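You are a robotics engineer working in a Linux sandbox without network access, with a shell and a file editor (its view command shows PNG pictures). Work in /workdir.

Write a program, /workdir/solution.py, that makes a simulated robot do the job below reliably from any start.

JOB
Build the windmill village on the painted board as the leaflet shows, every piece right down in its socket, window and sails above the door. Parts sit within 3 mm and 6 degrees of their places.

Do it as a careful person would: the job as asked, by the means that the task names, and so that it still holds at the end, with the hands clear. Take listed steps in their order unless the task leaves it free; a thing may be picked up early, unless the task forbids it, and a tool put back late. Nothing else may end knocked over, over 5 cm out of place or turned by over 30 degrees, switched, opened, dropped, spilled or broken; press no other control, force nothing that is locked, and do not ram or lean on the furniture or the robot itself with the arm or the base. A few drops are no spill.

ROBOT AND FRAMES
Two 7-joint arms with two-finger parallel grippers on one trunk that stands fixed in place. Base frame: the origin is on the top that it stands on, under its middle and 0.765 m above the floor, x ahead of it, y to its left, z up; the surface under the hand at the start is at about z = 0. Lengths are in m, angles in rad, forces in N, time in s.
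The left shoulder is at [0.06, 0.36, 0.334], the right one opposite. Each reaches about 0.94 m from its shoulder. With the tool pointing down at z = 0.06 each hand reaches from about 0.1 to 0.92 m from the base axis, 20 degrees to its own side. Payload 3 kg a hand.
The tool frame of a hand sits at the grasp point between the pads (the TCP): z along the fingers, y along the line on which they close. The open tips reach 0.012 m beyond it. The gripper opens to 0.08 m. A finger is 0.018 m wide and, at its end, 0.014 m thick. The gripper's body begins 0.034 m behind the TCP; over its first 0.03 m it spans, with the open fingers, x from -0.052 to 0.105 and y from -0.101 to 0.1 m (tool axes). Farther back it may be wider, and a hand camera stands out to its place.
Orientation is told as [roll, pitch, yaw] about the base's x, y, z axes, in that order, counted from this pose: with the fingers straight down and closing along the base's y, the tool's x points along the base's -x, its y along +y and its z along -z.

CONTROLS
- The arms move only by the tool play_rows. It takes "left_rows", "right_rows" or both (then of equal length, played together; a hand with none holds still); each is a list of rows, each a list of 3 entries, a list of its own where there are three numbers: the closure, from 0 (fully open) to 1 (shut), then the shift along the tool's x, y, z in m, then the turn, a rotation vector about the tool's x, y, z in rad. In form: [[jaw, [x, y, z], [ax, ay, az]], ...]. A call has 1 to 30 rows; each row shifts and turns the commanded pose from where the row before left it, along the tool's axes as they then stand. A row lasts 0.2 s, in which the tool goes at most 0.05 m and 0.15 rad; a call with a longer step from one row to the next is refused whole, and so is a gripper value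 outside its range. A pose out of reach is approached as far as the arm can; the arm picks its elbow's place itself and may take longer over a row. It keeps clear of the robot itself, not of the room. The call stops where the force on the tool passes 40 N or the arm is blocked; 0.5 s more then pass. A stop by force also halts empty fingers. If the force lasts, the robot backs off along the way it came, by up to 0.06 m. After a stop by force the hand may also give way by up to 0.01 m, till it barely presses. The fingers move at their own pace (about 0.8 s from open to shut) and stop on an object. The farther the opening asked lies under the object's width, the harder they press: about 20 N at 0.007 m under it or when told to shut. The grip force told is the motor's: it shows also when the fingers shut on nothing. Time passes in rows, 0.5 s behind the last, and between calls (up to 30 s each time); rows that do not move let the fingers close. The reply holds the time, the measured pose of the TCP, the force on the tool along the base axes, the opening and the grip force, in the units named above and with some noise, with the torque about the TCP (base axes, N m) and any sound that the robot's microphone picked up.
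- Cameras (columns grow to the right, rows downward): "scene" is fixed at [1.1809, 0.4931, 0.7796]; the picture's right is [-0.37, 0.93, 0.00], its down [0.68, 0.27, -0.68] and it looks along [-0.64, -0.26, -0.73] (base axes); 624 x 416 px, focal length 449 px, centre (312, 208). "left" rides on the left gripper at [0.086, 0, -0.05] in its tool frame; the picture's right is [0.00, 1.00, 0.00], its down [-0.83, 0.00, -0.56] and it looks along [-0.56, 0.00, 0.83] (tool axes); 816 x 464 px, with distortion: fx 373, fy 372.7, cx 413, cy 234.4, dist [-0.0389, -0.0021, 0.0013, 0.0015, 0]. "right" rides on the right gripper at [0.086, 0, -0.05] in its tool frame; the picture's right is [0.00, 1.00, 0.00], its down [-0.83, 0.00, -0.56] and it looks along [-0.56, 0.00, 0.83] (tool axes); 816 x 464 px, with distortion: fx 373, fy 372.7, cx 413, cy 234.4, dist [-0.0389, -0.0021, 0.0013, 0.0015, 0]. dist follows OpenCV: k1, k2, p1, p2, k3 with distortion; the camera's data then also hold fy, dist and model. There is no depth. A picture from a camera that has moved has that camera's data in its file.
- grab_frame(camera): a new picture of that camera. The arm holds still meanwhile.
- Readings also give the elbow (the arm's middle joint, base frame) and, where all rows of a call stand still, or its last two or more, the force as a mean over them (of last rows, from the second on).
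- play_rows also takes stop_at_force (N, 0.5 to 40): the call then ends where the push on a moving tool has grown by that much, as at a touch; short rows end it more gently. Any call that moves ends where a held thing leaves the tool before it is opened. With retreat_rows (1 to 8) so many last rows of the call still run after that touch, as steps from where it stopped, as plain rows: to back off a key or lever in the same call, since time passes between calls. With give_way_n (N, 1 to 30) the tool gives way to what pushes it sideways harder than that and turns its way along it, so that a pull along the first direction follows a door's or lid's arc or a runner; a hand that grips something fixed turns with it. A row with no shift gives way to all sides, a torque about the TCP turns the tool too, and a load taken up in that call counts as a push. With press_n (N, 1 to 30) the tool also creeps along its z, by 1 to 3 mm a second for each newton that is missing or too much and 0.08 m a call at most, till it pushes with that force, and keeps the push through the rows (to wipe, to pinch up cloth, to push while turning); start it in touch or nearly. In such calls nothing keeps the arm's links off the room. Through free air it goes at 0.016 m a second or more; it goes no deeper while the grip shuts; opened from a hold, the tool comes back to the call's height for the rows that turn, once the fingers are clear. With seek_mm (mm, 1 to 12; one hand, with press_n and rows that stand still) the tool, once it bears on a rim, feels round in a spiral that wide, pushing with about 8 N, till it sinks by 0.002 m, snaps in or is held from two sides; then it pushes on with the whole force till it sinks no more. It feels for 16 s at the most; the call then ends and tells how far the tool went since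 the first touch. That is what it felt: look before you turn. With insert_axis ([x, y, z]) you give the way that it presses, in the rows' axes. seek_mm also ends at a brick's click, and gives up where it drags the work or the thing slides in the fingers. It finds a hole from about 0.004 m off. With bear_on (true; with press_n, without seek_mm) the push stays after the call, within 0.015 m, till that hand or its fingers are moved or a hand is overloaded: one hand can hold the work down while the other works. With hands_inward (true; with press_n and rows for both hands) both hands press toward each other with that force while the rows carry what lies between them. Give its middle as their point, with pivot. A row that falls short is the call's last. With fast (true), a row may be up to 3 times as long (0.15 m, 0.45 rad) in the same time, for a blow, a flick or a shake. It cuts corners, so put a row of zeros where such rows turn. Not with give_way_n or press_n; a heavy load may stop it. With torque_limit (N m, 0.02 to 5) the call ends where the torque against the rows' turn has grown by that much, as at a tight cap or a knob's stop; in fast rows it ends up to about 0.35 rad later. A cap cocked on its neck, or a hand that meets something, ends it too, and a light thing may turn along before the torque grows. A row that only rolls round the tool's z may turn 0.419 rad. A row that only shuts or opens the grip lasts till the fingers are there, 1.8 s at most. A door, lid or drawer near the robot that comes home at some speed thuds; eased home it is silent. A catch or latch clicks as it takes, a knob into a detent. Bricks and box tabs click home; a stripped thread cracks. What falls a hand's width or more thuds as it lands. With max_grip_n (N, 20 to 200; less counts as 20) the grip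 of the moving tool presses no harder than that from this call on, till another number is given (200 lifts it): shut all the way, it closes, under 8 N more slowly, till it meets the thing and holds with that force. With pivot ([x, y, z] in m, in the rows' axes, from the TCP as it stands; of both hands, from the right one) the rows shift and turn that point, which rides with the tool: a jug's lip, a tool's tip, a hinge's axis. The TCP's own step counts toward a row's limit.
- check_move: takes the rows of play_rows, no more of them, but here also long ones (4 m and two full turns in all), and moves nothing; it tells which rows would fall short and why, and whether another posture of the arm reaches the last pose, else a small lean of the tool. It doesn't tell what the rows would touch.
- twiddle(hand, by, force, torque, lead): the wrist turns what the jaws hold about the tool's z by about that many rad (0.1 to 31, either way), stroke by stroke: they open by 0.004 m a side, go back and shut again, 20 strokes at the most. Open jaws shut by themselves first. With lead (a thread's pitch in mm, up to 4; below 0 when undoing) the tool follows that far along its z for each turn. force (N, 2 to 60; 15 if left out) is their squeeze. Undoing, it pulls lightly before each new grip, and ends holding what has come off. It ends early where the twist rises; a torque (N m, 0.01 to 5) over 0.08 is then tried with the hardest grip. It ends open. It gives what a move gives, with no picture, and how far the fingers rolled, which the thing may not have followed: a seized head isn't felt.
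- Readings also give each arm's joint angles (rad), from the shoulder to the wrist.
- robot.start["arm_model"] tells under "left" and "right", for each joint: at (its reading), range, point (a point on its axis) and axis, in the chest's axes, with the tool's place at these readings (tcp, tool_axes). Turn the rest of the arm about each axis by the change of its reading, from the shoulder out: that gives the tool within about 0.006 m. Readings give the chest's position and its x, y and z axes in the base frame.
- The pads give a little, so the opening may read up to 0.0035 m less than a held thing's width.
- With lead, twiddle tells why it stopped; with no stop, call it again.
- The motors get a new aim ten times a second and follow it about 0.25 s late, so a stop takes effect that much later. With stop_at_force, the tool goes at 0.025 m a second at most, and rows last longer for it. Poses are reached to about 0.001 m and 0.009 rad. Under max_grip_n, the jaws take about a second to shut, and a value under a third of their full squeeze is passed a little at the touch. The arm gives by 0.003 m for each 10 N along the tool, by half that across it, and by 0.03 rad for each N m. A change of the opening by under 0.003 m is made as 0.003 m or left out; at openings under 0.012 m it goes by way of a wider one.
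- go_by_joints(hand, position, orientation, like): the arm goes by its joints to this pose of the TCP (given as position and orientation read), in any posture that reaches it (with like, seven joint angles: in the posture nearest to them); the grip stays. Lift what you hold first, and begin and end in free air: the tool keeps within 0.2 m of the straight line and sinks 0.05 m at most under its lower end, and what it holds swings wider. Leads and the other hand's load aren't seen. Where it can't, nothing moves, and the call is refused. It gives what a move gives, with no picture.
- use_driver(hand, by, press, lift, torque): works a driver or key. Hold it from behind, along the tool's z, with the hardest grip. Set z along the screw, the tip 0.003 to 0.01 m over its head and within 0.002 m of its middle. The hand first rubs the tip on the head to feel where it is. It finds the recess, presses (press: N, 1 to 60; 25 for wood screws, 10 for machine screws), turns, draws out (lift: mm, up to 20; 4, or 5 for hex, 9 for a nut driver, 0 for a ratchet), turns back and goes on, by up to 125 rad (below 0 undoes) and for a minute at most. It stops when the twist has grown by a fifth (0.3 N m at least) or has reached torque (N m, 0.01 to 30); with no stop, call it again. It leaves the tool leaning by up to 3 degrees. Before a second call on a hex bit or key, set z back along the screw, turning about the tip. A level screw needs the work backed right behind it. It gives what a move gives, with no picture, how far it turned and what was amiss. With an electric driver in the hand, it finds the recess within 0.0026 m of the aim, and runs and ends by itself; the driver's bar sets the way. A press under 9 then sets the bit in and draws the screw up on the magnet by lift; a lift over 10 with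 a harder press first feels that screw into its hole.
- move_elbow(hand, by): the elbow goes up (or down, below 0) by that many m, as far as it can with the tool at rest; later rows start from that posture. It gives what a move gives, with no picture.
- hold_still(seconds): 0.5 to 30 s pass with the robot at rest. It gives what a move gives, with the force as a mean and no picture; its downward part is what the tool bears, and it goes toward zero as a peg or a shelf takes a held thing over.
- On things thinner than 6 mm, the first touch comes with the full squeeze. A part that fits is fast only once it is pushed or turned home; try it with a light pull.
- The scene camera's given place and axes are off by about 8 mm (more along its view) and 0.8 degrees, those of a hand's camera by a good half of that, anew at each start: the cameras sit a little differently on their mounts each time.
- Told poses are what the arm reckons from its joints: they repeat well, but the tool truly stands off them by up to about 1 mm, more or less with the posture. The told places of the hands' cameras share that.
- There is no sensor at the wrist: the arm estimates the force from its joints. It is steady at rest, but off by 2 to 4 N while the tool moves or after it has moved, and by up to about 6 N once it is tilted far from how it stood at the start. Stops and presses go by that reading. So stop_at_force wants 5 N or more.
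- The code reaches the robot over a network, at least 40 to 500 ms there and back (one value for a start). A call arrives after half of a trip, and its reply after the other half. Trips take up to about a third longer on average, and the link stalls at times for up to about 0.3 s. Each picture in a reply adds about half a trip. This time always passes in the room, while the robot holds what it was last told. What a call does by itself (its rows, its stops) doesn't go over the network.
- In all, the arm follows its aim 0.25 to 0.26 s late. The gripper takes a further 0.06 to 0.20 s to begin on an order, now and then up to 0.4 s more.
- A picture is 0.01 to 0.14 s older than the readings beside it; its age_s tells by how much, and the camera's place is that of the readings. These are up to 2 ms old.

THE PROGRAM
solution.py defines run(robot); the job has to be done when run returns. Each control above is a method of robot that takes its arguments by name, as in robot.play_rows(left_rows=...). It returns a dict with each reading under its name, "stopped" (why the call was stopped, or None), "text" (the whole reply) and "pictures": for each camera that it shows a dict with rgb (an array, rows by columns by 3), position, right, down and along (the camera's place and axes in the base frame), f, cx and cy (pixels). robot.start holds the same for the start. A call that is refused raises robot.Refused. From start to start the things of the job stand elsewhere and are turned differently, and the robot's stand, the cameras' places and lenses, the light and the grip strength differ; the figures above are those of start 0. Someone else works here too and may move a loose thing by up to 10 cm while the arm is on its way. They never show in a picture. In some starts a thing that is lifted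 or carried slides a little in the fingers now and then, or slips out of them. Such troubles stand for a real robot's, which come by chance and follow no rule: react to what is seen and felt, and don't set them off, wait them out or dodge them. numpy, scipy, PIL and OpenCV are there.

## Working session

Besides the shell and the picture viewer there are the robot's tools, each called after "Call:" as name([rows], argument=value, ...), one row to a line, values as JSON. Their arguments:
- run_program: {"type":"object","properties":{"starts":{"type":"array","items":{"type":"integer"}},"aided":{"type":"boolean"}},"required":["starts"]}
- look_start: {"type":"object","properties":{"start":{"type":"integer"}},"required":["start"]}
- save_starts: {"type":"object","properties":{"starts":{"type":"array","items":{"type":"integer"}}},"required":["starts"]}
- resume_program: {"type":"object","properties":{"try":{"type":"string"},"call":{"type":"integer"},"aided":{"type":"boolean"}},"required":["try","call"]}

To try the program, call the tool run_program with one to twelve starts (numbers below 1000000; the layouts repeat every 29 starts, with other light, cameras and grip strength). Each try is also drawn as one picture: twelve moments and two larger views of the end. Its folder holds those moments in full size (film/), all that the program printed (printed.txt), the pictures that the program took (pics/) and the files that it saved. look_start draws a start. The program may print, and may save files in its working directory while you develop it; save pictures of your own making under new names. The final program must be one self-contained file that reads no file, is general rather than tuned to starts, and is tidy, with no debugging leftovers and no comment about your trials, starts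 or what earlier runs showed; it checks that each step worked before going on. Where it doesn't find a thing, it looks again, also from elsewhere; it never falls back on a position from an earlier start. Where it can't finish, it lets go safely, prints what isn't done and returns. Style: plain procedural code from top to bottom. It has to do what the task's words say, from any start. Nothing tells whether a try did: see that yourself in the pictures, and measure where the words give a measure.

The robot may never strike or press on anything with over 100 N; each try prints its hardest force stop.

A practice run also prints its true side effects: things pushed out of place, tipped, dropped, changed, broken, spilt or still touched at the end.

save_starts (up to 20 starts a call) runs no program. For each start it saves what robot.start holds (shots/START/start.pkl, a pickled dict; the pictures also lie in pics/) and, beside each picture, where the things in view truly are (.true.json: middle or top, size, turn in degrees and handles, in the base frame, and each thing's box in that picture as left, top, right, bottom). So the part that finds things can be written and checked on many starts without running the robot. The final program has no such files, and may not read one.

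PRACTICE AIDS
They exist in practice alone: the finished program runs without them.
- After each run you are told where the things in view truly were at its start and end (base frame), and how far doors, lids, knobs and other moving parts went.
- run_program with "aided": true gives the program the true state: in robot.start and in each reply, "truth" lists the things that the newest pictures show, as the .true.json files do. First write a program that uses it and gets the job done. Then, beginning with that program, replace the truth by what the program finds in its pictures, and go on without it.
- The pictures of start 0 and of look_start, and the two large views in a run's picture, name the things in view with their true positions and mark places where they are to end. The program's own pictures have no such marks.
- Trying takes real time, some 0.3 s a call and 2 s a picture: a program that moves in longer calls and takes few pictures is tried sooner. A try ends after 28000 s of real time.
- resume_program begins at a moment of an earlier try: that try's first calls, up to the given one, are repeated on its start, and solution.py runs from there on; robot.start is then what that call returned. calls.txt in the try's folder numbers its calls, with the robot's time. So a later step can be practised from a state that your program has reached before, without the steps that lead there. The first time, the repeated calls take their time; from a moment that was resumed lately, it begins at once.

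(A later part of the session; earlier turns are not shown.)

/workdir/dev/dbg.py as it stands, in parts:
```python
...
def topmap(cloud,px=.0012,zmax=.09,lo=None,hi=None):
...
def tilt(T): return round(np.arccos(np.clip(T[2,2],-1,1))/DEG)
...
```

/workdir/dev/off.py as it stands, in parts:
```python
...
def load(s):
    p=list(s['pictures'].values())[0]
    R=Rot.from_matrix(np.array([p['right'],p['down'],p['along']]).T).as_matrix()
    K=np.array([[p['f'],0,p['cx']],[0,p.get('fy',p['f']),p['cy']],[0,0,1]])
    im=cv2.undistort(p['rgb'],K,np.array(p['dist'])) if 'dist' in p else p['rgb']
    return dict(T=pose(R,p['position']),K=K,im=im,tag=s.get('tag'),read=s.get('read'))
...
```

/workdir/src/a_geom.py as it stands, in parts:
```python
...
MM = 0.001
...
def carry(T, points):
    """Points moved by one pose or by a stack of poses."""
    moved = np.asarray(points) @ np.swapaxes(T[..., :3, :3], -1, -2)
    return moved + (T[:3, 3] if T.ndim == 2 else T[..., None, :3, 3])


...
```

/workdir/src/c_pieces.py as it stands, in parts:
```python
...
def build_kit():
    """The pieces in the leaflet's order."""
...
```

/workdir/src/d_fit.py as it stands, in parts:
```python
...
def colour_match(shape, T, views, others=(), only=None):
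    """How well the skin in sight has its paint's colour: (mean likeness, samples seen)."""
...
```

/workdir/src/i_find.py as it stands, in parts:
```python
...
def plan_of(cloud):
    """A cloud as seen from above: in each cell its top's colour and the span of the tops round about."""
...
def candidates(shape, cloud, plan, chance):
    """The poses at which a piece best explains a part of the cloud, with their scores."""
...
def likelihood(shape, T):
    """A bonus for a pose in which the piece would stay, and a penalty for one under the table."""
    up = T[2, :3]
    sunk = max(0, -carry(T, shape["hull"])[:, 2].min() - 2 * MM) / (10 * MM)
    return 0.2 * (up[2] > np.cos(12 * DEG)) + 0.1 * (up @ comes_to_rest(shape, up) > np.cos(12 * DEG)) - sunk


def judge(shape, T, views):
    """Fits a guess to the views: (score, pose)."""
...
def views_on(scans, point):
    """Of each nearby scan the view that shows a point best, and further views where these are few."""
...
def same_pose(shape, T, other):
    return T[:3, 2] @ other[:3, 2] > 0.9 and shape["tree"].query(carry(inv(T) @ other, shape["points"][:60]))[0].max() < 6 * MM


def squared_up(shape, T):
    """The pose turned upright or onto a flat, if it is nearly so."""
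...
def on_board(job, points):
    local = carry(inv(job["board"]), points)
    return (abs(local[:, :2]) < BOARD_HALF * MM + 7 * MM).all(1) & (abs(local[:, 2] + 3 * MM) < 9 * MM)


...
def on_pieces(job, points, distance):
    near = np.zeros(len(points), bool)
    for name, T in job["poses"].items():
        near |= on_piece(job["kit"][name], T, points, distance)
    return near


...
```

```bash
cd /workdir && cat src/e_room.py; sed -n 1,200p dev/hooks.py | cut -c1-200
```

```text
# ---------------------------------------------------------------- keeping clear of things

def crust(hulls, spacing):
    """Points on the faces and edges of convex hulls."""
    solids = [solid(hull) for hull in hulls]
    edges = [np.linspace(a, b, int(norm(b - a) / spacing) + 2) for s in solids for a, b, _, _ in s["edges"]]
    points = np.vstack([s["corners"] for s in solids] + edges + [skin_points(s, spacing)[:, :3] for s in solids])
    return points[thin_out(points, spacing)]


HAND_HULLS = [np.vstack([box((-19, 19), (-98, 98), (-34,)), box((-21, 21), (-101, 101), (-42,)),
                         box((-21, 21), (-104, 104), (-110,))]),
              box((-52, -28), (-17, 17), (-46, -86)), lathe([(34, -88), (45, -112), (45, -150)], 12),
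              slab([(86, -47), (107, -66), (90, -87), (68, -68)], (-18, 18)),
              slab([(20, -86), (20, -100), (80, -80), (76, -68)], (-7, 7)), box((-28, 28), (-96, 96), (-112, -150))]
FINGER_HULLS = [box((-9, 9), (0, 14.5), (12, -9)),
                np.vstack([box((-9, 9), (2, 15), (-9,)), box((-10.5, 10.5), (6, 27), (-24, -34))])]
HAND_DENSE, HAND_FINE, HAND_COARSE = (crust(HAND_HULLS, spacing * MM) for spacing in (3, 8, 15))
FINGER_FINE, FINGER_COARSE = crust(FINGER_HULLS, 4 * MM), crust(FINGER_HULLS, 12 * MM)
FINGER = joined([solid(hull) for hull in FINGER_HULLS])
HEADROOM = 0.79  # a lamp hangs over the table
POST_BALLS = np.array([(0, 0, 0.03, 0.06), (-0.02, 0, 0.1, 0.09)] + [(0, 0, z, 0.045) for z in np.arange(0.2, 0.9, 0.06)])


def both_fingers(points, opening):
    """One finger's points as both fingers', for one opening or for an array of them."""
    moved = points + np.multiply.outer(opening / 2, Y)[..., None, :]
    return np.concatenate([moved, moved * (1, -1, 1)], -2)


def relief(points, cell, spreads, floor=0.0, hanging=np.zeros((0, 3))):
    """A height map of points, with the top and underside of hanging ones, in layers widened by so many cells."""
    both = np.vstack([points, hanging])[:, :2]
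    corner = both.min(0) - (max(spreads) + 2) * cell
    heights = np.full((*(((both.max(0) - corner) / cell).astype(int) + max(spreads) + 3), 3), (floor, -9, -9), np.float32)
    for k, some in enumerate((points, hanging, hanging * (1, 1, -1))):
        np.maximum.at(heights[..., k], tuple(((some[:, :2] - corner) / cell).astype(int).T), some[:, 2].astype(np.float32))
    discs = [(np.hypot(*np.mgrid[-n:n + 1, -n:n + 1]) < n + 0.5).astype(np.uint8) for n in spreads]
    return {"corner": corner, "cell": cell, "layers": [cv2.dilate(heights, disc) for disc in discs]}


def above(heights, layer, points):
    """How high points lie over a layer of a height map, or how far under what hangs there."""
    grid = heights["layers"][layer]
    i, j = (np.clip(((points[..., k] - heights["corner"][k]) / heights["cell"]).astype(int), 0, grid.shape[k] - 1)
            for k in (0, 1))
    z, there = points[..., 2], grid.reshape(-1, 3).take(i * grid.shape[1] + j, axis=0)
    return np.minimum(z - there[..., 0], np.maximum(z - there[..., 1], -there[..., 2] - z))


def surroundings(job, without=None):
    """Height maps of all that is on the table, but for one piece. Where no scan has reached, the tallest may stand."""
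    points = [job["clutter"], job["tall"], job["unseen"] + 0.135 * Z, carry(job["board"], BOARD_POINTS)]
    points += [carry(T, job["kit"][name]["points"]) for name, T in {**job["lost"], **job["poses"]}.items() if name != without]
    points = np.vstack(points)
    return {"fine": relief(points, 2 * MM, (0, 1, 3, 6), hanging=job["hanging"]),
            "coarse": relief(points, 10 * MM, (2, 5, 8), hanging=job["hanging"])}


def joints_of(job, hand):
    return np.array(job["reading"][hand + "_joint angles"])


def gap_to_balls(points, middles, radii):
    """For stacks of points and of balls, the distance from each point to the nearest ball."""
    squares = ((points ** 2).sum(-1)[..., None] + (middles ** 2).sum(-1)[..., None, :]
               - 2 * points @ np.swapaxes(middles, -1, -2))
    return (np.sqrt(np.maximum(squares, 0)) - radii).min(-1)


def gap_to_robot(job, hand, points):
    """The distance from points to the pedestals of both arms, to the post and to the other arm."""
    other = HANDS[hand == "left"]
    frames = link_frames(other, joints_of(job, other))
    on_hand = [(0, -0.07, -0.07), (0, 0.07, -0.07), (0, 0, -0.04), (0.07, 0, -0.07)]
    middles = np.vstack([arm_balls(other, frames), carry(frames[6], on_hand), POST_BALLS[:, :3]])
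    gap = gap_to_balls(points, middles, np.r_[ARM_BALLS[:, 4], [0.07] * 4, POST_BALLS[:, 3]] + 0.02)
    for shoulder in SHOULDER.values():
        pedestal = np.interp(points[..., 2], (0.02, 0.07, 0.2, 0.33, 0.4), (0.078, 0.092, 0.072, 0.072, -0.1))
        gap = np.minimum(gap, norm(points[..., :2] - shoulder[:2], axis=-1) - pedestal)
    return gap


def arm_gap(job, hand, joints, room, carried):
    """For a stack of postures, the least gap between the arm and the room, or the robot and itself."""
    frames = link_frames(hand, joints)
    balls, radii = arm_balls(hand, frames), ARM_BALLS[:, 4]
    points = carry(frames[:, 6], carried)
    gaps = [above(room["coarse"], k, balls[:, 4:]) - np.sqrt(np.maximum(0, radii[4:] ** 2 - aside ** 2))
            for k, aside in enumerate((0, 0.015, 0.045))]
    gaps += [gap_to_robot(job, hand, balls[:, 5:]) - radii[5:], gap_to_robot(job, hand, points),
             gap_to_balls(points, balls[:, :12], radii[:12]),
             gap_to_balls(balls[:, 11:], balls[:, :4], radii[:4]) - radii[11:],
             HEADROOM + 0.02 - balls[..., 2] - radii, HEADROOM + 0.02 - points[..., 2]]
    gaps += [norm(balls - bumped, axis=2).max(1, keepdims=True) - 0.06 for bumped in job["bumps"]]
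    return np.hstack(gaps).min(1)


def hand_points(opening, shape=None, held=None):
    """Points that cover a hand, its fingers and a piece that it holds, in the tool's frame."""
    points = [HAND_COARSE, both_fingers(FINGER_COARSE, np.float64(opening))]
    if shape:
        points.append(carry(held, shape["points"][thin_out(shape["points"], 10 * MM)]))
    return np.vstack(points)


def carried_points(job, hand):
    held = job["held"]
    load = (job["kit"][held["name"]], held["pose"]) if held and held["hand"] == hand else ()
    return hand_points(job["reading"][hand + "_width"], *load)


def in_free_air(tools, room, carried):
    return above(room["fine"], 3, carry(tools, carried)).min(-1) > 0.012


def best_posture(job, hand, tools, costs, room, near=None, carried=HAND_COARSE, gap=0.025):
    """The cheapest clear posture for any of the tool poses: (index of the pose, joints), or None."""
    index, joints = postures(hand, tools)
    cost = np.asarray(costs)[index] + strain(joints)
    cost += 0.2 * norm(joints - joints_of(job, hand), axis=1) if near is None else 3 * norm(joints - near, axis=1)
    order = np.argsort(cost)[:3000]
    for first in range(0, len(order), 60):
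        batch = order[first:first + 60]
        clear = batch[arm_gap(job, hand, joints[batch], room, carried) > gap]
        if len(clear):
            return index[clear[0]], joints[clear[0]]
    return None


def leg_is_clear(job, hand, start, end, room, carried):
    """Whether a straight line of joints keeps its distance, or at least comes no nearer than it begins."""
    joints = np.linspace(start, end, int(norm(end - start) / 0.03) + 3)
    for every in (8, 1):
        if not in_free_air(tool_at(hand, joints[1:-1:every]), room, carried).all():
            return False
        gaps = arm_gap(job, hand, joints[::2 * every], room, carried)
        if gaps.min() < min(0.012, gaps[0] - 0.002):
            return False
    return True


def route(job, hand, goal, room, detour):
    """Postures that lead to the goal through free air, each in a straight line of joints from the last."""
    start, carried = joints_of(job, hand), carried_points(job, hand)
    if not detour and leg_is_clear(job, hand, start, goal, room, carried):
        return [goal]
    stops = []
    for joints, rise in itertools.product((start, goal), (0.05, 0.12, 0.22)):
        T = tool_at(hand, joints)
        outward = unit((T[:3, 3] - SHOULDER[hand]) * (1, 1, 0))
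        raised = np.array([shift(rise * (Z + k * outward)) @ T for k in (0, -0.5, 0.5)])
        found = best_posture(job, hand, raised, (0, 0.2, 0.2), room, joints, carried)
        if found:
            stops.append(found[1])
    for round_ in range(5):
        shares = job["chance"].random((24, 1))
        random = start + shares * (goal - start) + job["chance"].normal(0, 0.15 + 0.12 * round_, (24, 7))
        random += job["chance"].random((24, 1)) * ((0, -0.2, 0, 2.0, 0, 1.3, 0) - random) * (0, 1, 0.5, 1, 0, 1, 0)
        random = np.clip(random, JOINT_LOW + 0.1, JOINT_HIGH - 0.1)
        tools = tool_at(hand, random)
        good = in_free_air(tools, room, carried) & (arm_gap(job, hand, random, room, carried) > 0.03)
        stops += list(random[good & (tools[:, 2, 3] < 0.65) & (tools[:, 0, 3] > 0)])
        nodes = np.array([start, goal] + stops)
        lengths = norm(nodes[:, None] - nodes, axis=2) + 0.2
        queue = [(lengths[0, k] + lengths[k, 1], [0, k]) for k in range(2, len(nodes))]
        reached = {0}
        while queue:
            queue.sort(reverse=True)
            estimate, path = queue.pop()
            last = path[-1]
            if last in reached or not leg_is_clear(job, hand, nodes[path[-2]], nodes[last], room, carried):
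                continue
            if last == 1:
                return list(nodes[path[1:]])
            reached.add(last)
            queue += [(estimate - lengths[last, 1] + lengths[last, k] + lengths[k, 1], path + [k])
                      for k in range(len(nodes)) if k not in reached]
    return None




# ======== DEV HOOKS (not in final)
import time as _time, pickle as _pickle, os as _os, traceback as _tb
np.set_printoptions(precision=1,suppress=True,linewidth=200)
_t0=_time.time(); _S={'n':0,'ov':0,'job':None}
_OPT.update(_OPT.get('per',{}).get(int((_os.getcwd()+'start-1').split('start')[1].split('/')[0] or -1) if 'start' in _os.getcwd() else -1,{}))
class _Done(BaseException): pass
class _Skip(BaseException): pass
def _log(*a):
    with open('log.txt','a') as f: print('%4d c%d'%(_time.time()-_t0,_S['n']),*a,file=f)
def _six(T): return ' '.join('%.1f'%v for v in np.r_[T[:3,3]*1000,turn_of(T)/DEG])
def _tilt(T): return round(np.arccos(np.clip(T[2,2],-1,1))/DEG)
class _Robot:
    def __init__(s,r): s._r=r; s.start=r.start; s.Refused=r.Refused
    def __getattr__(s,n):
        f=getattr(s._r,n)
        def g(**k):
            try: out=f(**k)
            except s.Refused as e: _log('   REFUSED',n,str(e)[:30],*([joints_of(_S['job'],k['hand']).round(2).tolist(),np.round(k['like'],2).tolist()] if 'like' in k and _S['job'] else [])); raise
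            if n=='go_by_joints' and _S['job']:
                q0,q1,q2=joints_of(_S['job'],k['hand']),np.array(k['like']),np.array(out[k['hand']+'_joint angles'])
                with open('swings.txt','a') as f_: print(_S['n'],int(k['hand']=='right'),*np.r_[q0,q1,q2,out['time_s']-_S['job']['reading']['time_s']].round(3),file=f_)
                if abs(q1-q2).max()>.3: _log('   ASTRAY',q0.round(2).tolist(),q1.round(2).tolist(),q2.round(2).tolist())
            if n!='check_move': _S['n']+=1
            elif 'no clear' in out['text']: _S['noclear']=_S.get('noclear',0)+1
            if out.get('stopped'):
                h=k.get('hand') or ('left' if 'left_rows' in k else 'right')
                j=_S['job'];hd=j and j['held']; _S['hard']=_S.get('hard',0)+(n=='go_by_joints' and 'left the' not in out['stopped'])
                if j and 'changed by as' not in out['stopped']: _pickle.dump({k:v for k,v in j.items() if k not in('robot','kit')},open('stop%d.pkl'%_S['n'],'wb'))
                d=inv(seat_of(j,hd['name']))@tool_pose({'reading':out},h)@hd['pose'] if hd else None
                _log('   touch' if 'changed by as' in out['stopped'] else '   STOP '+n+' '+out['stopped'][:120],d[:3,3]*1000 if hd and norm(d[:3,3])<.04 else np.array(out[h+'_position'])*1000)
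            for key in out:
                if 'sound' in key or 'heard' in key: _log('   SOUND',n,out[key])
            return out
        return g
def _overlay(view,shape,T,text,size=300):
    c,d=project(view,carry(T,shape['middle'])); r=shape['radius']*1.15*view['lens'][0,0]/d;k=size/(2*r)
    A=np.array([[k,0,size/2-k*c[0]],[0,k,size/2-k*c[1]]])
    if view['pose'][2,1]>0: A=np.array([[-1,0,size],[0,-1,size]])@np.vstack([A,[0,0,1]])
    im=cv2.warpAffine(np.ascontiguousarray(view['image'][:,:,::-1]),A,(size,size),flags=cv2.INTER_CUBIC)
    rims,b=outline(view,shape,T,[],250)
    for p in project(view,carry(T,rims[:,0]))[0]@A[:,:2].T+A[:,2]: cv2.circle(im,(int(p[0]*16),int(p[1]*16)),12,(0,255,0),-1,cv2.LINE_AA,4)
    for cc,t in (((0,0,0),3),((255,255,255),1)): cv2.putText(im,text,(3,14),0,.45,cc,t)
    return im
def _wrap(name,after,before=None):
    f=globals()[name]
    def g(*a,**k):
        b=before(*a,**k) if before else None
        r=f(*a,**k)
        try: after(r,b,*a,**k)
        except Exception: _log('hook error',name,_tb.format_exc()[-300:])
        return r
    globals()[name]=g
def _keep(kind,name,shape,T,views,score):
    _os.makedirs('ov',exist_ok=True)
    for i,v in enumerate(views): cv2.imwrite('ov/%04d_%d_%s_%s.jpg'%(_S['n'],i,kind,name.replace(' ','')),_overlay(v,shape,T,'c%d %s %.2f'%(_S['n'],kind,score)))
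    small=[dict(v,image=cv2.imencode('.jpg',v['image'],[1,97])[1],fingers=[t for _,t in v['fingers']]) for v in views]
    _pickle.dump((name,T,small,dict(_S['job']['poses']),_S['job']['board']),open('ov/%04d_%s_%s.pkl'%(_S['n'],kind,name.replace(' ','')),'wb'))
def _a(r,b,shape,views,prior,*a): _S['prev']=_S.get('fit'); _S['fit']=(r[0],r[1],views,prior)
_wrap('best_fit',_a)
def _a(r,b,job,hand,name):
    T,s,views,_=_S['fit']; _keep('look',name,job['kit'][name],T,views,s); e=seat_error(job,name)
    _log(' look',hand[0],name,r,'%.2f'%s,len(views),'mid',carry(T,job['kit'][name]['middle'])*1000,'tilt',_tilt(T),'UNMARKED'*(name in job['unmarked']),'err %.1f %.1f %.1f'%(e[0]/MM,e[1]/MM,e[2]/DEG) 
_wrap('look_closely',_a)
def _a(r,b,job,view,*a):
    h=job['held']; _keep('held',h['name'],job['kit'][h['name']],view['tool']@h['pose'],[view],_S['prev'][1])
    d=h['pose']@inv(b)
    if not r or norm(d[:3,3])>_OPT.get('quiet',1)*.001 or norm(turn_of(d))>_OPT.get('quiet',1)*1.2*DEG:
        _log('   held',r,'%.2f %.2f'%(_S['prev'][1],_S['fit'][1]) if _S['fit'][2][0] is view else 'skin','d',_six(d),'w %.1f'%(job['reading'][h['hand']+'_width']*1000))
_wrap('see_held',_a,lambda job,view,*a:job['held']['pose'].copy())
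def _a(r,b,job,view):
    d=inv(b)@job['board']
    if not r or norm(d[:3,3])>.0015: _log('   board',r,_six(d))
_wrap('follow_board',_a,lambda job,view:job['board'])
def _a(r,b,job,hand,name,*a):
    if not r:
        _pickle.dump({k:v for k,v in job.items() if k not in('robot','kit')},open('noplan%d.pkl'%_S['n'],'wb')); return _log('  NO PLAN',hand,name)
    sh=job['kit'][name];G=sh['grasps'][r['grasp']];T=seat_of(job,r['socket'])@r['spin'] if r['socket'] else r['pose']
    _log('  plan',hand[0],r['socket'] or 'rest %s t%d'%(T[:2,3]*1000,_tilt(T)),'w',round(sh['widths'][r['grasp']]*1000),'at',G[:3,3]*1000,'tilts',180-_tilt(job['poses'][name]@G),180-_tilt(T@G))
_wrap('plan_move',_a)
def _a(r,b,job,hand,name,*a):
    if len(job['failed'])>b or _S.get('noclear'): _log('  approach',bool(r),'refused',len(job['failed'])-b,'no-clear',_S.pop('noclear',0))
_wrap('approach',_a,lambda job,*a:len(job['failed']))
_wrap('pick',lambda r,b,job,hand,*a: r or _log('  PICK FAILED fit %.2f'%_S['fit'][1],'grip',_S.get('grip')),lambda *a:_S.pop('grip',0))
def _a(r,b,job,hand,target,*a,**k):
    if not r and not job['reading']['stopped']: _log('   SHORT',_six(inv(target)@tool_pose(job,hand)),job['reading']['text'][-160:].replace(chr(10),' ') if 'short' in job['reading']['text'] else '')
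_wrap('glide',_a)
def _a(r,b,job,hand,opening,**k):
    if opening==0: _S['grip']=r
_wrap('set_jaws',_a)
_wrap('insert',lambda r,b,*a: r or _log('  INSERT FAILED'))
_wrap('lay_down',lambda r,b,*a: r or _log('  LAY FAILED'))
_wrap('travel',lambda r,b,*a: r or _log('  TRAVEL FAILED'))
_wrap('find_board',lambda r,b,*a: _log('  FIND BOARD',r))
def _b(job,way):
    h=job['held']; d=inv(seat_of(job,h['name']))@tool_pose(job,h['hand'])@h['pose']
    if norm(d[:3,3])<.03: _log('   release at',_six(d))
    if _OPT.get('press') and norm(d[:3,3])<.03:
        job['reading']=job['robot'].play_rows(**{h['hand']+'_rows':[[1,[0,0,0],[0,0,0]]]*10},press_n=18,insert_axis=(-way@job['aim'][h['hand']][:3,:3]).tolist())
        _log('   pressed',job['reading']['text'][-200:].replace(chr(10),' ') if 'click' in job['reading']['text'] else '');see_held(job,snap(job,h['hand']))
        _log('   after press',_six(inv(seat_of(job,h['name']))@tool_pose(job,h['hand'])@h['pose']))
_wrap('let_go',lambda *a:0,_b)
_wrap('calibrate',lambda r,b,job,hand: _log('calibrate',hand,r,r and _six(job['mount'][hand]),'board',_six(job['board'])))
def _a(r,b,job,scans,names):
    _log('recognise',len(scans),'scans; missing',[n for n in names if n not in job['poses']])
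    if len(names)>3 or any(n not in job['poses'] for n in names): _pickle.dump(({k:v for k,v in job.items() if k not in('robot','kit')},[(v,c.astype(np.float32)) for v,c in scans]),open('scan%d.pkl'%_
_wrap('recognise',_a)
def _b(job,name):
    if name not in job['seated']: _pickle.dump({k:v for k,v in job.items() if k not in('robot','kit')},open('job%d.pkl'%_S['n'],'wb'))
    _log('==',name); _S['t']=_time.time()
    if name==_OPT.get('until'): raise _Done()
_wrap('set_piece',lambda *a:0,_b)
_sp=set_piece; _S['skipped']=[]
def set_piece(job,name):
    if name in _S['skipped']: return True
    if name not in _OPT.get('only',[name]): _S['skipped'].append(name); return True
    try: r=(job['kit'][name]['on'] not in _S['skipped']) and _sp(job,name)
    except _Skip: r=False
    if not r:
        _log('GAVE UP',name); print('GAVE UP',name)
        _S['skipped'].append(name)
    return True
def _b(*a):
    if _time.time()-_S.get('t',_t0)>_OPT.get('limit',900)+400*(not a[0]['seated']) and not a[0]['held']: _log('TIME LIMIT'); raise _Skip()
_wrap('snap',lambda *a:0,_b)
_begin=begin
def begin(robot):
    if 'job' in _OPT:
        job=_pickle.load(open(_OPT['job'],'rb')); job.update(robot=robot,kit=build_kit()); job.setdefault('lost',{}); job.setdefault('moves',0); job.setdefault('bumps',[]); job.setdefault('tight',Fals
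    else: job=_begin(robot)
    _S['job']=job
    return job
_run=run
def run(robot):
    try: _run(_Robot(robot))
    except _Done: pass
    except Exception: _log(_tb.format_exc()); raise
    _log('end')
def _a(r,b,prior,T):
    if abs(prior['spread'][2]-.0025)<1e-9 and abs(prior['spread'][0]-.0003)<1e-9 and _S.get('fit') and _S['fit'][0] is T: _log('   roof %.1f score %.2f'%(r[2]*1000,_S['fit'][1]))
_wrap('departure',_a)
def _a(r,b,views,planes,*a,**k):
    if _OPT.get('sweeps'):
        _S['sw']=_S.get('sw',0)+1; _pickle.dump(([dict(v,fingers=[t for _,t in v['fingers']]) for v in views],r.astype(np.float32)),open('sweep%d.pkl'%_S['sw'],'wb'))
_wrap('sweep',_a)
def _b(*a):
    if _time.time()-_t0>_OPT.get('total',3600): _log('TOTAL LIMIT'); raise _Done()
    if _S.get('hard',0)>_OPT.get('hard',2): _log('TOO MANY STOPS'); raise _Done()
_wrap('snap',lambda *a:0,_b); _wrap('travel',lambda *a:0,_b)


def _a(r,b,points): _log('tall',len(points),len(r)); np.save('tall.npy',points.astype(np.float32))
_wrap('of_large_bodies',_a)
```

```bash
cd /workdir && awk '{c=$2; sub(/c/,"",c); if (c+0>=865 && c+0<=945) print}' runs/036_start162/log.txt | cut -c1-230 | head -40; grep -h calibrate runs/036*/log.txt | cut -c1-200
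```

```text
1194 c869  look l well roof True 0.83 2 mid [636.7 228.9  46.8] tilt 1  err 0.4 0.3 0.6
1194 c869 == stone bridge
1212 c882  look l stone bridge False 0.50 3 mid [771.7 219.   13.6] tilt 8  
1261 c927 recognise 3 scans; missing []
1283 c939  look l stone bridge False 0.49 3 mid [766.4 218.6  11.3] tilt 6  
 161 c108 calibrate right True -3.1 -4.1 -0.4 0.0 -0.4 -0.4 board 591.9 -150.6 18.8 0.0 0.0 91.6
 306 c220 calibrate left True -2.8 0.7 -2.5 0.1 -0.1 0.3 board 591.9 -150.6 18.8 0.0 0.0 91.6
 131 c102 calibrate left True -0.4 2.4 3.8 0.2 0.2 0.2 board 553.8 180.7 19.4 -0.0 -0.0 -179.5
 162 c105 calibrate left True -5.7 4.9 -6.7 0.3 0.2 0.4 board 548.5 183.0 18.7 0.0 0.0 179.9
 160 c104 calibrate left True -3.7 3.8 2.9 0.2 0.3 -0.1 board 550.6 200.1 19.2 -0.0 -0.0 -177.4
```

```bash
cd /workdir && grep -n "recognise\|stone bridge" runs/036_start162/log.txt | cut -c1-200 | head -40; ls runs/036_start162/ runs/036_start123 | tr '\n' ' '; cat dev/dbg.py | cut -c1-220; cat tab.py | head -30
```

```text
4: 330 c238 recognise 9 scans; missing []
6: 427 c290 recognise 3 scans; missing []
40: 895 c649 recognise 3 scans; missing []
71:1194 c869 == stone bridge
72:1212 c882  look l stone bridge False 0.50 3 mid [771.7 219.   13.6] tilt 8  
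73:1261 c927 recognise 3 scans; missing []
74:1283 c939  look l stone bridge False 0.49 3 mid [766.4 218.6  11.3] tilt 6  
75:1338 c984 recognise 3 scans; missing []
76:1360 c996  look l stone bridge False 0.52 3 mid [754.1 218.6  12.2] tilt 6  
77:1413 c1041 recognise 3 scans; missing []
78:1431 c1051  look l stone bridge False 0.52 3 mid [745.4 218.   11.9] tilt 10  
79:1485 c1096 recognise 3 scans; missing []
80:1504 c1107  look l stone bridge False 0.51 3 mid [771.6 220.2  17. ] tilt 10  
81:1558 c1152 recognise 3 scans; missing []
82:1576 c1163  look l stone bridge False 0.48 3 mid [751.7 218.5  11.5] tilt 3  
83:1629 c1208 recognise 3 scans; missing []
84:1648 c1220  look l stone bridge False 0.50 3 mid [751.  220.2  14.5] tilt 102  
85:1708 c1265 recognise 3 scans; missing []
86:1727 c1276  look l stone bridge False 0.50 3 mid [755.5 214.5  13.8] tilt 94  
87:1781 c1321 recognise 3 scans; missing []
88:1802 c1332  look l stone bridge False 0.62 3 mid [652.7 175.7   9.5] tilt 95  
89:1857 c1378 recognise 3 scans; missing []
90:1881 c1391  look l stone bridge False 0.49 3 mid [750.8 219.6  11.2] tilt 1  
92:1901 c1407 GAVE UP stone bridge
runs/036_start123: calls.txt film film.png job1179.pkl job1226.pkl job1371.pkl job1739.pkl job309.pkl job360.pkl job412.pkl job575.pkl job674.pkl job753.pkl job81.pkl log.txt noplan1013.pkl noplan1044.pkl noplan1078.pkl noplan1113.pkl noplan1148.pkl noplan1406.pkl noplan1437.pkl noplan1471.pkl noplan1501.pkl noplan1538.pkl noplan1576.pkl noplan1610.pkl noplan1641.pkl noplan1673.pkl noplan1713.pkl noplan680.pkl noplan791.pkl noplan883.pkl noplan915.pkl noplan947.pkl noplan981.pkl ov pics printed.txt scan266.pkl solution.py swings.txt tall.npy  runs/036_start162/: calls.txt film film.png job1407.pkl job333.pkl job389.pkl job432.pkl job490.pkl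 job591.pkl job729.pkl job78.pkl job783.pkl job822.pkl job869.pkl log.txt ov pics printed.txt scan238.pkl scan290.pkl solution.py swings.txt tall.npy import glob,pickle,time,sys,os
for f in sorted(glob.glob('/workdir/src/*.py')): exec(compile(open(f).read(),f,'exec'))
np.set_printoptions(precision=2, suppress=True, linewidth=170)
from off import sheet, grid
def overlay(view,items,centre=None,size=370,radius=None,text=''):
    shape,T=items[0]
    c,d=project(view,carry(T,shape['middle']) if centre is None else centre)
    r=(radius or shape['radius'])*1.1*view['lens'][0,0]/d;k=size/(2*r)
    A=np.array([[k,0,size/2-k*c[0]],[0,k,size/2-k*c[1]]])
    if view['pose'][2,1]>0: A=np.array([[-1,0,size],[0,-1,size]])@np.vstack([A,[0,0,1]])
    im=cv2.warpAffine(np.ascontiguousarray(view['image'][:,:,::-1]),A,(size,size),flags=cv2.INTER_CUBIC)
    for (shape,T),col in zip(items,[(0,255,0),(255,0,255),(255,255,0),(0,255,255)]*5):
        rims,b=outline(view,shape,T,[],500)
        for p,bb in zip(project(view,carry(T,rims[:,0]))[0]@A[:,:2].T+A[:,2],b):
            cv2.circle(im,(int(p[0]*16),int(p[1]*16)),14,col,-1,cv2.LINE_AA,4)
    for cc,t in (((0,0,0),3),((255,255,255),1)): cv2.putText(im,text,(3,14),0,.45,cc,t)
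    return im
import json
def loadpic(path,mount=np.eye(4)):
    p=json.load(open(path[:-4]+'.json')); p['rgb']=cv2.imread(path)[:,:,::-1]
    return view_of(p,mount)
def truth_of(start):
    out={}
    for f in glob.glob(f'/workdir/shots/{start}/pics/*.true.json'):
        for t in json.load(open(f))['things']: out[t['name']]=t
    return out
def topmap(cloud,px=.0012,zmax=.09,lo=None,hi=None):
    lo=cloud[:,:2].min(0) if lo is None else np.array(lo); hi=cloud[:,:2].max(0) if hi is None else np.array(hi)
    w,h=((hi-lo)/px).astype(int)+2
    a=np.zeros((h,w,3),np.uint8);b=a.copy()
    c=cloud[((cloud[:,:2]>lo)&(cloud[:,:2]<hi)).all(1)];c=c[np.argsort(c[:,2])]
    cm=cv2.applyColorMap(np.arange(256,dtype=np.uint8)[None],cv2.COLORMAP_TURBO)[0]
    u=((c[:,0]-lo[0])/px).astype(int);v=((hi[1]-c[:,1])/px).astype(int)
    for du,dv in ((1,1),(0,1),(1,0),(0,0)):
        if c.shape[1]>3: a[v+dv,u+du]=np.clip(c[:,5:2:-1],0,255)
        b[v+dv,u+du]=cm[np.clip((c[:,2]+.005)/zmax*255,0,255).astype(int)]
    return a,b
TRUE={"tower foot":"mill tower foot","tower top":"mill tower top","olive tree":"little olive tree","donkey":"clay donkey"}
def vs_truth(shape,T,t):
    return np.r_[(carry(T,shape['middle'])-t['centre'])*1000,np.arccos(np.clip(T[2,2],-1,1))/DEG-t['tilt'],(np.arctan2(T[1,0],T[0,0])/DEG-t['yaw']+180)%360-180].round(1)
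def loadov(path):
    name,T,small,poses,board=pickle.load(open(path,'rb'))
    views=[dict(v,image=cv2.imdecode(v['image'],1),fingers=[(FINGER,t) for t in v['fingers']]) for v in small]
    return name,T,views,poses,board
def loadjob(path):
    job=pickle.load(open('/workdir/runs/'+path,'rb')); job['kit']=build_kit(); job.setdefault('lost',{}); job.setdefault('bumps',[]); job.setdefault('tight',False); job.setdefault('unseen',np.zeros((0,3))); job['seated']
def roommap(room,c,r=.09,zmax=.05,px=740):
    h=room['fine'];g=np.mgrid[-r:r:px*1j,-r:r:px*1j];P=np.dstack([c[0]+g[1],c[1]-g[0],0*g[0]])
    return cv2.applyColorMap(np.clip(-above(h,0,P)/zmax*255,0,255).astype(np.uint8),cv2.COLORMAP_TURBO)
def why(job,hand,name):
    shape,T=job['kit'][name],job['poses'][name]; room=surroundings(job,name)
    chosen=clears_piece(shape,way_out(job,name)@T[:3,:3],np.arange(len(shape['grasps'])))
    tools=T@shape['grasps'][chosen];w=shape['widths'][chosen]
    for ww in np.unique(w):
        k=w==ww
        f=lowest_over(room['fine'],1,tools[k],both_fingers(FINGER_FINE,np.minimum(OPEN,w[k]+PLAY)))*1000
        f0=lowest_over(room['fine'],0,tools[k],both_fingers(FINGER_FINE,w[k]))*1000
        h=lowest_over(room['fine'],2,tools[k],HAND_FINE)*1000
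        print('w',ww,'clear',k.sum(),'finger best',f.max().round(1),(f>1.5).sum(),'closed',(f0>1).sum(),'hand',(h>5).sum(),'crowd',np.isfinite(crowding(job,hand,room,tools[k],w[k])).sum(),'stance',np.isfinite(stance_cost
    print('spots',np.round(free_spots(job,hand,room,shape['radius']+.005),2)[:,:2].tolist() if free_spots(job,hand,room,shape['radius']+.005) else None)
def upgrade(job):
    job.setdefault('lost',{})
    if 'hanging' not in job:
        points=job['tall'];job["tall"], crown = points[points[:, 2] <= 0.29], points[points[:, 2] > 0.29]
        stems = np.r_[np.median(crown[:, :2], axis=0), 0.15] - crown
        job["tall"] = np.vstack([job["tall"], crown + 0.45 * stems])
        job["hanging"] = np.vstack([crown] + [crown + share * stems - 0.06 * Z for share in (0, 0.2, 0.35)])
    return job
def tilt(T): return round(np.arccos(np.clip(T[2,2],-1,1))/DEG)
def show(job,name,r):
    if not r: return print(name,'NO PLAN')
    sh=job['kit'][name];G=sh['grasps'][r['grasp']];T=seat_of(job,r['socket'])@r['spin'] if r['socket'] else r['pose']
    print(name,'->',r['socket'] or 'rest %s t%d'%(T[:2,3]*1000,tilt(T)),'w',round(sh['widths'][r['grasp']]*1000),'at',G[:3,3]*1000,'tilts',180-tilt(job['poses'][name]@G),180-tilt(T@G))
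    return T
import json,glob,os
S=sorted(int(s) for s in os.listdir('shots'))
T={}
for s in S:
    for f in glob.glob(f'shots/{s}/pics/*.true.json'):
        for t in json.load(open(f))['things']:
            n=t['name']
            if 'tray' in n: n+=' near' if t['centre'][0]<.5 else ' far'
            T.setdefault(n,{})[s]=t
for n in T:
    print('==',n, {tuple(t['size']) for t in T[n].values()}, {k for t in T[n].values() for k in t})
    last=None
    for s,t in T[n].items():
        r=(t['centre'],t['yaw'],t['tilt'],t['foot_top_z'])
        if r!=last: print(s,*[int(round(v*1000)) for v in t['centre']],'y',int(t['yaw']),'t',t['tilt'],end=' | ')
        last=r
    print()
```

```bash
cd /workdir && du -sh runs/* | sort -h | tail -12; df -h /workdir | tail -1; free -m
```

```text
64M	runs/024_start37
111M	runs/035_start92
116M	runs/024_start51
116M	runs/025_start104
122M	runs/035_start133
135M	runs/035_start94
135M	runs/035_start95
137M	runs/025_start107
383M	runs/036_start99
408M	runs/036_start90
484M	runs/036_start162
688M	runs/036_start123
/dev/vda        252G  4.6G   77G   6% /
               total        used        free      shared  buff/cache   available
Mem:            3984         302        3744          13         122        3682
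Swap:              0           0           0
```

```bash
cd /workdir && rm -rf runs/024_*/pics runs/025_*/pics runs/035_*/pics runs/036_start90/pics runs/024_*/ov runs/025_*/ov; cat > dev/t30.py <<'EOF'
from dbg import *
run,n=sys.argv[1],sys.argv[2]
job,scans=pickle.load(open(f'/workdir/runs/{run}/scan{n}.pkl','rb'))
kit=build_kit(); job['kit']=kit
cloud=np.vstack([c for _,c in scans])
print({k:(carry(T,kit[k]['middle'])*1000).round().tolist() for k,T in job['poses'].items()})
a,b=topmap(cloud,px=.0009,lo=(.1,.05),hi=(.95,.6))
cv2.imwrite('/workdir/v/a.png',np.vstack([a,b]))
EOF
cd dev && python3 t30.py 036_start162 238
```

```text
{'sail cross': [350.0, 333.0, 29.0], 'stone well': [841.0, 325.0, 25.0], 'well roof': [656.0, 406.0, 37.0], 'tall cypress': [366.0, 214.0, 71.0], 'mill roof': [755.0, 269.0, 35.0], 'short cypress': [844.0, 265.0, 22.0], 'tower foot': [746.0, 389.0, 39.0], 'tower top': [854.0, 431.0, 34.0], 'donkey': [418.0, 403.0, 19.0], 'olive tree': [248.0, 204.0, 46.0], 'stone bridge': [775.0, 219.0, 12.0]}
```

View /workdir/v/a.png

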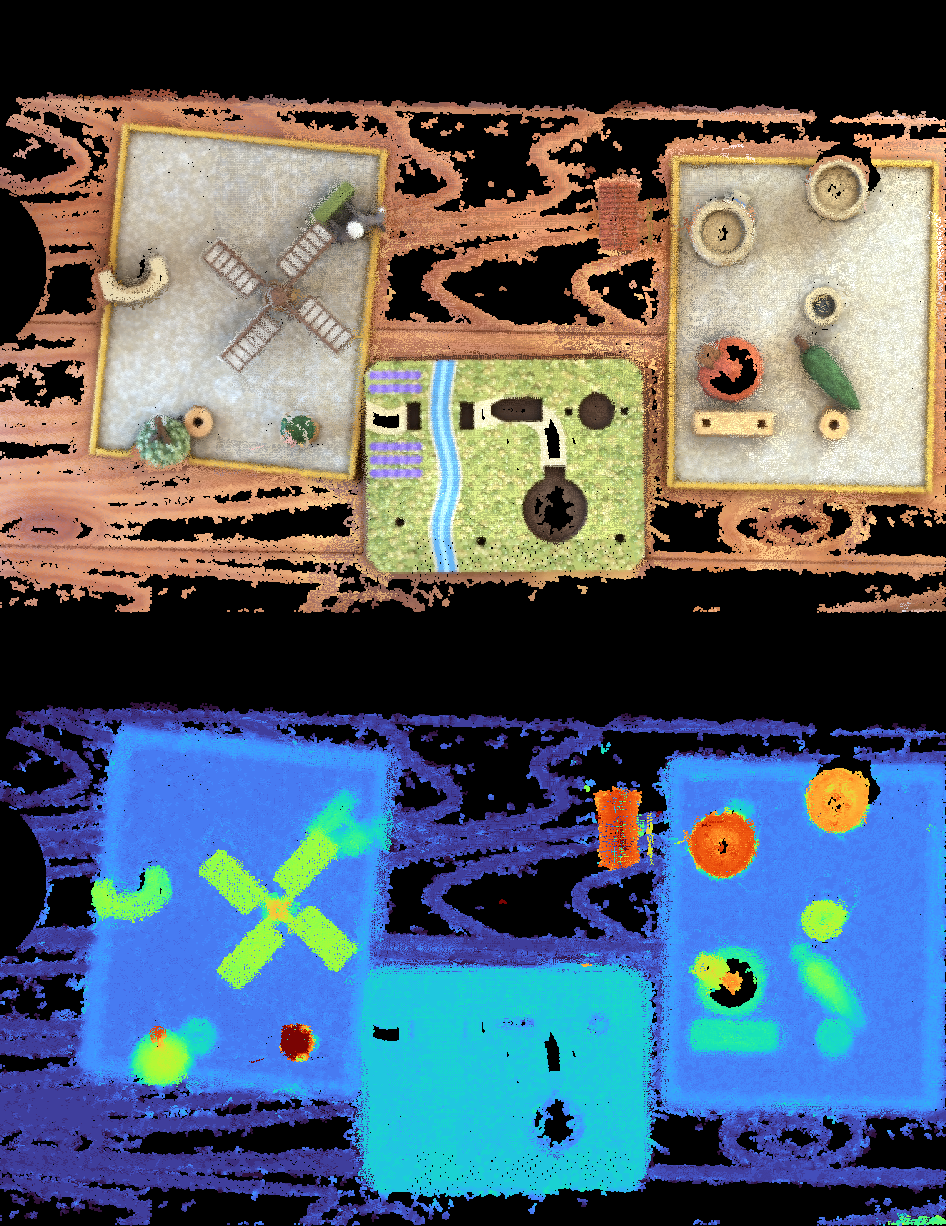

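```bash
cd /workdir && cat > dev/t31.py <<'EOF'
from dbg import *
run,n,name=sys.argv[1],sys.argv[2],sys.argv[3]
job,scans=pickle.load(open(f'/workdir/runs/{run}/scan{n}.pkl','rb'))
kit=build_kit(); job['kit']=kit
job['poses'].pop(name,None)
cloud = np.vstack([points for _, points in scans])
plan = plan_of(cloud)
cloud = cloud[~on_board(job, cloud[:, :3])]
if len(sys.argv)>4: cloud=cloud[~on_pieces(job, cloud[:, :3], 7 * MM)]
shape, tried = job["kit"][name], []
t=time.time()
found = candidates(shape, cloud, plan, job["chance"])
print(len(found),time.time()-t)
ims=[]
for score, T in sorted(found, key=lambda entry: -entry[0] - likelihood(shape, entry[1])):
    T0=T;T = squared_up(shape, T)
    if len(tried) < 20 and not any(same_pose(shape, T, other) for other in tried):
        tried.append(T)
        views=views_on(scans, carry(T, shape["middle"]))
        fit, T = judge(shape, T, views)
        print(len(tried),(carry(T,shape['middle'])*1000).round(),tilt(T),'plan %.2f like %.2f fit %.2f col %.2f total %.2f'%(score,likelihood(shape,T0),fit,colour_match(shape,T,views)[0],score+fit))
EOF
cd dev && python3 t31.py 036_start162 238 "stone bridge"; sed -n '/^def bridge/,/^def /p' ../src/c_pieces.py; cat ../src/c_pieces.py | sed -n '60,114p'
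```

```text
77 2.8409738540649414
1 [395. 306.  29.] 1 plan 0.69 like 0.30 fit 1.41 col 0.51 total 2.10
2 [230. 344.  23.] 1 plan 0.68 like 0.30 fit 1.39 col 0.69 total 2.07
3 [755. 374.  41.] 89 plan 0.86 like 0.10 fit 1.19 col 0.82 total 2.05
4 [730. 393.  38.] 90 plan 0.81 like 0.10 fit 1.09 col 0.75 total 1.90
5 [846. 419.  32.] 95 plan 0.79 like 0.10 fit 1.29 col 0.86 total 2.08
6 [849. 430.  47.] 22 plan 0.74 like 0.00 fit 1.12 col 0.78 total 1.86
7 [807. 275.  16.] 175 plan 0.64 like 0.10 fit 0.99 col 0.51 total 1.62
8 [834. 316.  24.] 88 plan 0.68 like 0.00 fit 1.13 col 0.56 total 1.82
9 [568. 110.   7.] 88 plan 0.80 like -0.14 fit 0.88 col 0.44 total 1.68
10 [843. 418.  38.] 69 plan 0.65 like 0.00 fit 1.15 col 0.85 total 1.80
11 [223. 342.  24.] 95 plan 0.65 like 0.00 fit 1.39 col 0.75 total 2.03
12 [452. 127.   8.] 88 plan 0.80 like -0.17 fit 1.02 col 0.46 total 1.82
13 [835. 315.  24.] 95 plan 0.64 like 0.00 fit 1.13 col 0.51 total 1.77
14 [775. 220.  14.] 7 plan 0.76 like -0.13 fit 1.18 col 0.79 total 1.95
15 [809. 244.  13.] 176 plan 0.63 like -0.01 fit 1.18 col 0.70 total 1.81
16 [732. 394.  45.] 67 plan 0.62 like 0.00 fit 1.03 col 0.74 total 1.64
17 [846. 431.  45.] 39 plan 0.62 like 0.00 fit 1.18 col 0.78 total 1.80
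18 [587.  92.   9.] 87 plan 0.83 like -0.22 fit 1.02 col 0.52 total 1.85
19 [741. 396.  59.] 41 plan 0.60 like 0.00 fit 1.11 col 0.83 total 1.71
20 [234. 345.  25.] 13 plan 0.64 like -0.05 fit 1.07 col 0.75 total 1.71
def comes_to_rest(shape, up):
    return UPS.data[shape["rest"][UPS.query(up)[1]]]


def settled(shape, T):
    """The pose that a piece falls into when it is let go on level ground."""
    middle = carry(T, shape["middle"])
    fallen = shift(middle) @ turned_up(T[:3, :3] @ comes_to_rest(shape, T[2, :3])) @ shift(-middle) @ T
    return shift(Z * (carry(T, shape["hull"])[:, 2].min() - carry(fallen, shape["hull"])[:, 2].min())) @ fallen


def piece(solids, mouth, alike, pinches, on=None, depth=8.7, mark=None):
    """A piece with what it stands on, its socket's mouth and depth, and in how many turns it looks alike."""
    shape = shape_of(solids)
    mouth = mouth if np.ndim(mouth) == 2 else shift(np.array(mouth) * MM)
    shape.update(on=on, seat=mouth @ shift(-Z * depth * MM), depth=depth * MM, alike=alike, mark=mark,
                 hull=shape["corners"][ConvexHull(shape["corners"]).vertices])
    shape["ragged"] = any(body["colour"] in (COLOURS["cypress"], COLOURS["olive"]) for body in solids)
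    grasps, grips, widths, costs = (np.concatenate(column) for column in zip(*(grasps_of(*pinch) for pinch in pinches)))
    clean = closes_cleanly(shape, grasps, widths)
    shape.update(grasps=grasps[clean], grips=grips[clean], widths=widths[clean], costs=costs[clean])
    shape["heights"], shape["rest"] = tumbling(solids, shape["hull"])
    shape["tippy"] = np.ptp(shape["hull"][shape["hull"][:, 2] < 0.1 * MM, 1]) < 8 * MM
    return shape


TREES = ("tall cypress", "short cypress", "olive tree")


def build_kit():
    """The pieces in the leaflet's order."""
    return {
        "tower foot": piece(tower_foot(), (-45, 40, 0), 1, round_pinches((47, 55, 0), (14, 58, 2)), mark="blue"),
        "tower top": piece(tower_top(), (0, 0, 60), 1, round_pinches((39, 53, 0), (16, 54, 2)), "tower foot", 8, "blue"),
        "mill roof": piece(mill_roof(), (0, 0, 50), 1, round_pinches((13.5, 57, 0)), "tower top", 8, "wood"),
        "tall cypress": piece(cypress(125), (22, 68, 0), ROUND,
                              round_pinches((35, 26, 1), (52, 26, 0), (72, 25, 0.2), (92, 21, 0.5), (108, 18, 2.5))),
        "short cypress": piece(cypress(85), (-103, 66, 0), ROUND,
                               round_pinches((28, 26, 1), (40, 26, 0), (50, 25, 0.1), (60, 23, 0.5), (70, 20, 2.5))),
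        "olive tree": piece(olive_tree(), (95, 50, 0), ROUND, round_pinches((51, 49, 0), (9, 8, 1))),
        "sail cross": piece(sail_cross(), AXLE_MOUTH, 4, [((0, 0, 41), across, 16, 0) for across in (X, Y)]
                            + round_pinches((41, 16, 4), (9, 7, 3)), "mill roof", 23),
        "stone well": piece(stone_well(), (-83, -48, 0), ROUND, round_pinches((28, 34, 0), (8, 32, 2))),
        "well roof": piece(well_roof(), (-83, -48, 0), 2,
                           flat_pinches(((0, 0, 59), Y, 31, 1.5), ((0, -8, 60), X, 58, 1.5), ((0, 8, 60), X, 58, 1.5))
                           + [((0, 0, 62), X, 58, 0), ((-25, 0, 28), X, 6, 4), ((25, 0, 28), X, 6, 4)]),
        "stone bridge": piece(stone_bridge(), (58, -45, 0), 2,
                              flat_pinches(((0, 0, 25), Y, 24, 0), ((-19, 0, 20), Y, 24, 1.5), ((19, 0, 20), Y, 24, 1.5))
                              + [((0, 0, z), X, 60, 3) for z in (11, 19)] + [((0, y, 25), Z, 12.5, 5) for y in (-6, 6)]),
        "donkey": piece(clay_donkey(), (-11, -50, 0), 1,
                        flat_pinches(((-2.8, 0, 37), Y, 23, 0), ((-15, 0, 7), Y, 19.4, 1.5), ((5, 0, 7), Y, 19.4, 1.5))
                        + [((0, 0, 6), X, 46, 1), ((20, 0, 47), Y, 8, 4)]
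                        + [(((-19, 0, 34), (29, 0, z)), X, 49, 2) for z in (42, 46)])}
```

```bash
cd /workdir && ls runs/*/scan*.pkl | tr '\n' ' '; ls shots | tr '\n' ' '; cat dev/ed.py; cat src/h_stereo.py | sed -n '60,138p'
```

```text
runs/036_start123/scan266.pkl runs/036_start162/scan238.pkl runs/036_start162/scan290.pkl runs/036_start90/scan240.pkl runs/036_start99/scan239.pkl 0 1 11 12 13 14 15 16 17 18 19 2 20 21 22 23 24 25 26 27 28 29 3 30 31 39 4 5 6 7 8 9 import os
os.chdir('/workdir/src')
def sub(p,a,b,new):
    s=open(p).read();i=s.index(a);j=s.index(b,i) if b else len(s);open(p,'w').write(s[:i]+new+s[j:])
def rep(p,a,b):
    s=open(p).read();assert a in s,(p,a);open(p,'w').write(s.replace(a,b))
    """The points without the small clusters that false matches give."""
    cells = ((points - points.min(0, initial=0)) / 0.025).astype(int)
    taken = np.zeros(cells.max(0, initial=0) + 1, bool)
    taken[tuple(cells.T)] = True
    body = label(taken, np.ones((3, 3, 3)))[0][tuple(cells.T)]
    return points[np.bincount(body)[body] > 300]


def note_tall_things(job, points):
    """Keeps points of things that stand high over the table, thickened for safety.

    What is higher than the leaflet is taken to spread out from a narrower foot, as flowers do from a jug,
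    and to go on behind the side that shows."""
    points = (points[:, None] + box((-0.008, 0, 0.008), (-0.008, 0, 0.008), (0.008,))).reshape(-1, 3)
    job["tall"] = points = points[thin_out(points, 4 * MM)]
    if (points[:, 2] > 0.32).any():
        foot = np.r_[np.median(points[points[:, 2] > 0.32, :2], axis=0), 0.15]
        high = (points[:, 2] > 0.29) & (norm((points - foot)[:, :2], axis=1) < 0.2)
        crown, behind = points[high], unit((foot - job["board"][:3, 3]) * (1, 1, 0))
        job["tall"] = np.vstack([points[~high], crown + 0.45 * (foot - crown)])
        job["hanging"] = np.vstack([crown + depth * behind for depth in np.arange(0, 0.13, 0.02)]
                                   + [crown + share * (foot - crown) - 0.06 * Z for share in (0, 0.2, 0.35)])


def tall_points(job, hand, cameras, room):
    """Points of what stands high over the table, seen from one of these camera poses."""
    if not bring_camera(job, hand, cameras, np.maximum(0, cameras[:, 2, 1]), room):
        return np.zeros((0, 3))
    views = cross_of_views(job, hand, room, 0.03)
    cloud = sweep(views, [views[0]["pose"] @ shift(Z / nearness) for nearness in np.arange(0.1, 7, 0.06)])[:, :3]
    near = norm(cloud[:, :2] - job["board"][:2, 3], axis=1) < 0.65
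    cloud = off_robot(job, hand, cloud[near & (cloud[:, 2] > 0.15) & (cloud[:, 2] < HEADROOM - 0.1)], 0.03)
    cloud = cloud[thin_out(cloud, 6 * MM)]
    return cloud[cKDTree(cloud).query_ball_point(cloud, 0.02, return_length=True) > 7]


def look_around(job, hand):
    """From high over the board, maps what stands behind and beside it, and the tallest thing from two more sides."""
    unknown = box(np.arange(0.2, 1.1, 0.01), np.arange(-0.7, 0.7, 0.01), (0.27,))
    room = surroundings(dict(job, tall=unknown))
    yaw = np.arctan2(job["board"][1, 0], job["board"][0, 0]) / DEG
    points = np.zeros((0, 3))
    for azimuth in (35, 85, 140):
        ways = [bearing(yaw + azimuth + a, elevation) for a in (-8, 0, 8) for elevation in (18, 25)]
        eyes = carry(job["board"], box((0, 0.1), (-0.1, 0), (0.42, 0.47)))
        cameras = np.vstack([camera_poses(eye, ways, (0,)) for eye in eyes])
        points = np.vstack([points, tall_points(job, hand, cameras, room)])
    for aside in (-20, 20):
        if (points[:, 2] > 0.3).any():
            target = np.r_[np.median(points[points[:, 2] > 0.3, :2], axis=0), 0.4]
            azimuth = np.arctan2(*(target - job["board"][:3, 3])[1::-1]) / DEG + aside
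            ways = [bearing(azimuth + a, elevation) for a in (-8, 0, 8) for elevation in (8, 16, 24)]
            points = np.vstack([points, tall_points(job, hand, camera_poses(target, ways, (0.4, 0.46, 0.52)), room)])
    note_tall_things(job, of_large_bodies(points))


def reach_to(hand, point):
    return norm(point[:2] - SHOULDER[hand][:2])


def nearer_hand(point):
    return min(HANDS, key=lambda hand: reach_to(hand, point))


def scan(job, hand, target):
    """Views of the table round a point from above, and the coloured points that they give; or None."""
    room = surroundings(job)
    cameras = camera_poses(target, bearings((60, 70, 80, 90)), (0.3, 0.35))
    costs = 20 * (1 + cameras[:, 2, 2]) + 15 * norm(cameras[:, :3, 3] - target, axis=1)
    if not bring_camera(job, hand, cameras, costs, room):
        return None
    views = cross_of_views(job, hand, room, 0.035)
    height = views[0]["pose"][2, 3]
    cloud = sweep(views, [shift(Z * (height - 1 / nearness))
                          for nearness in np.linspace(1 / (height + 0.012), 1 / (height - 0.14), 130)])
    cloud = cloud[norm(cloud[:, :2] - target[:2], axis=1) < 0.27]
    return views, off_robot(job, hand, cloud[thin_out(cloud[:, :3], 1.5 * MM)], 0.004)
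```

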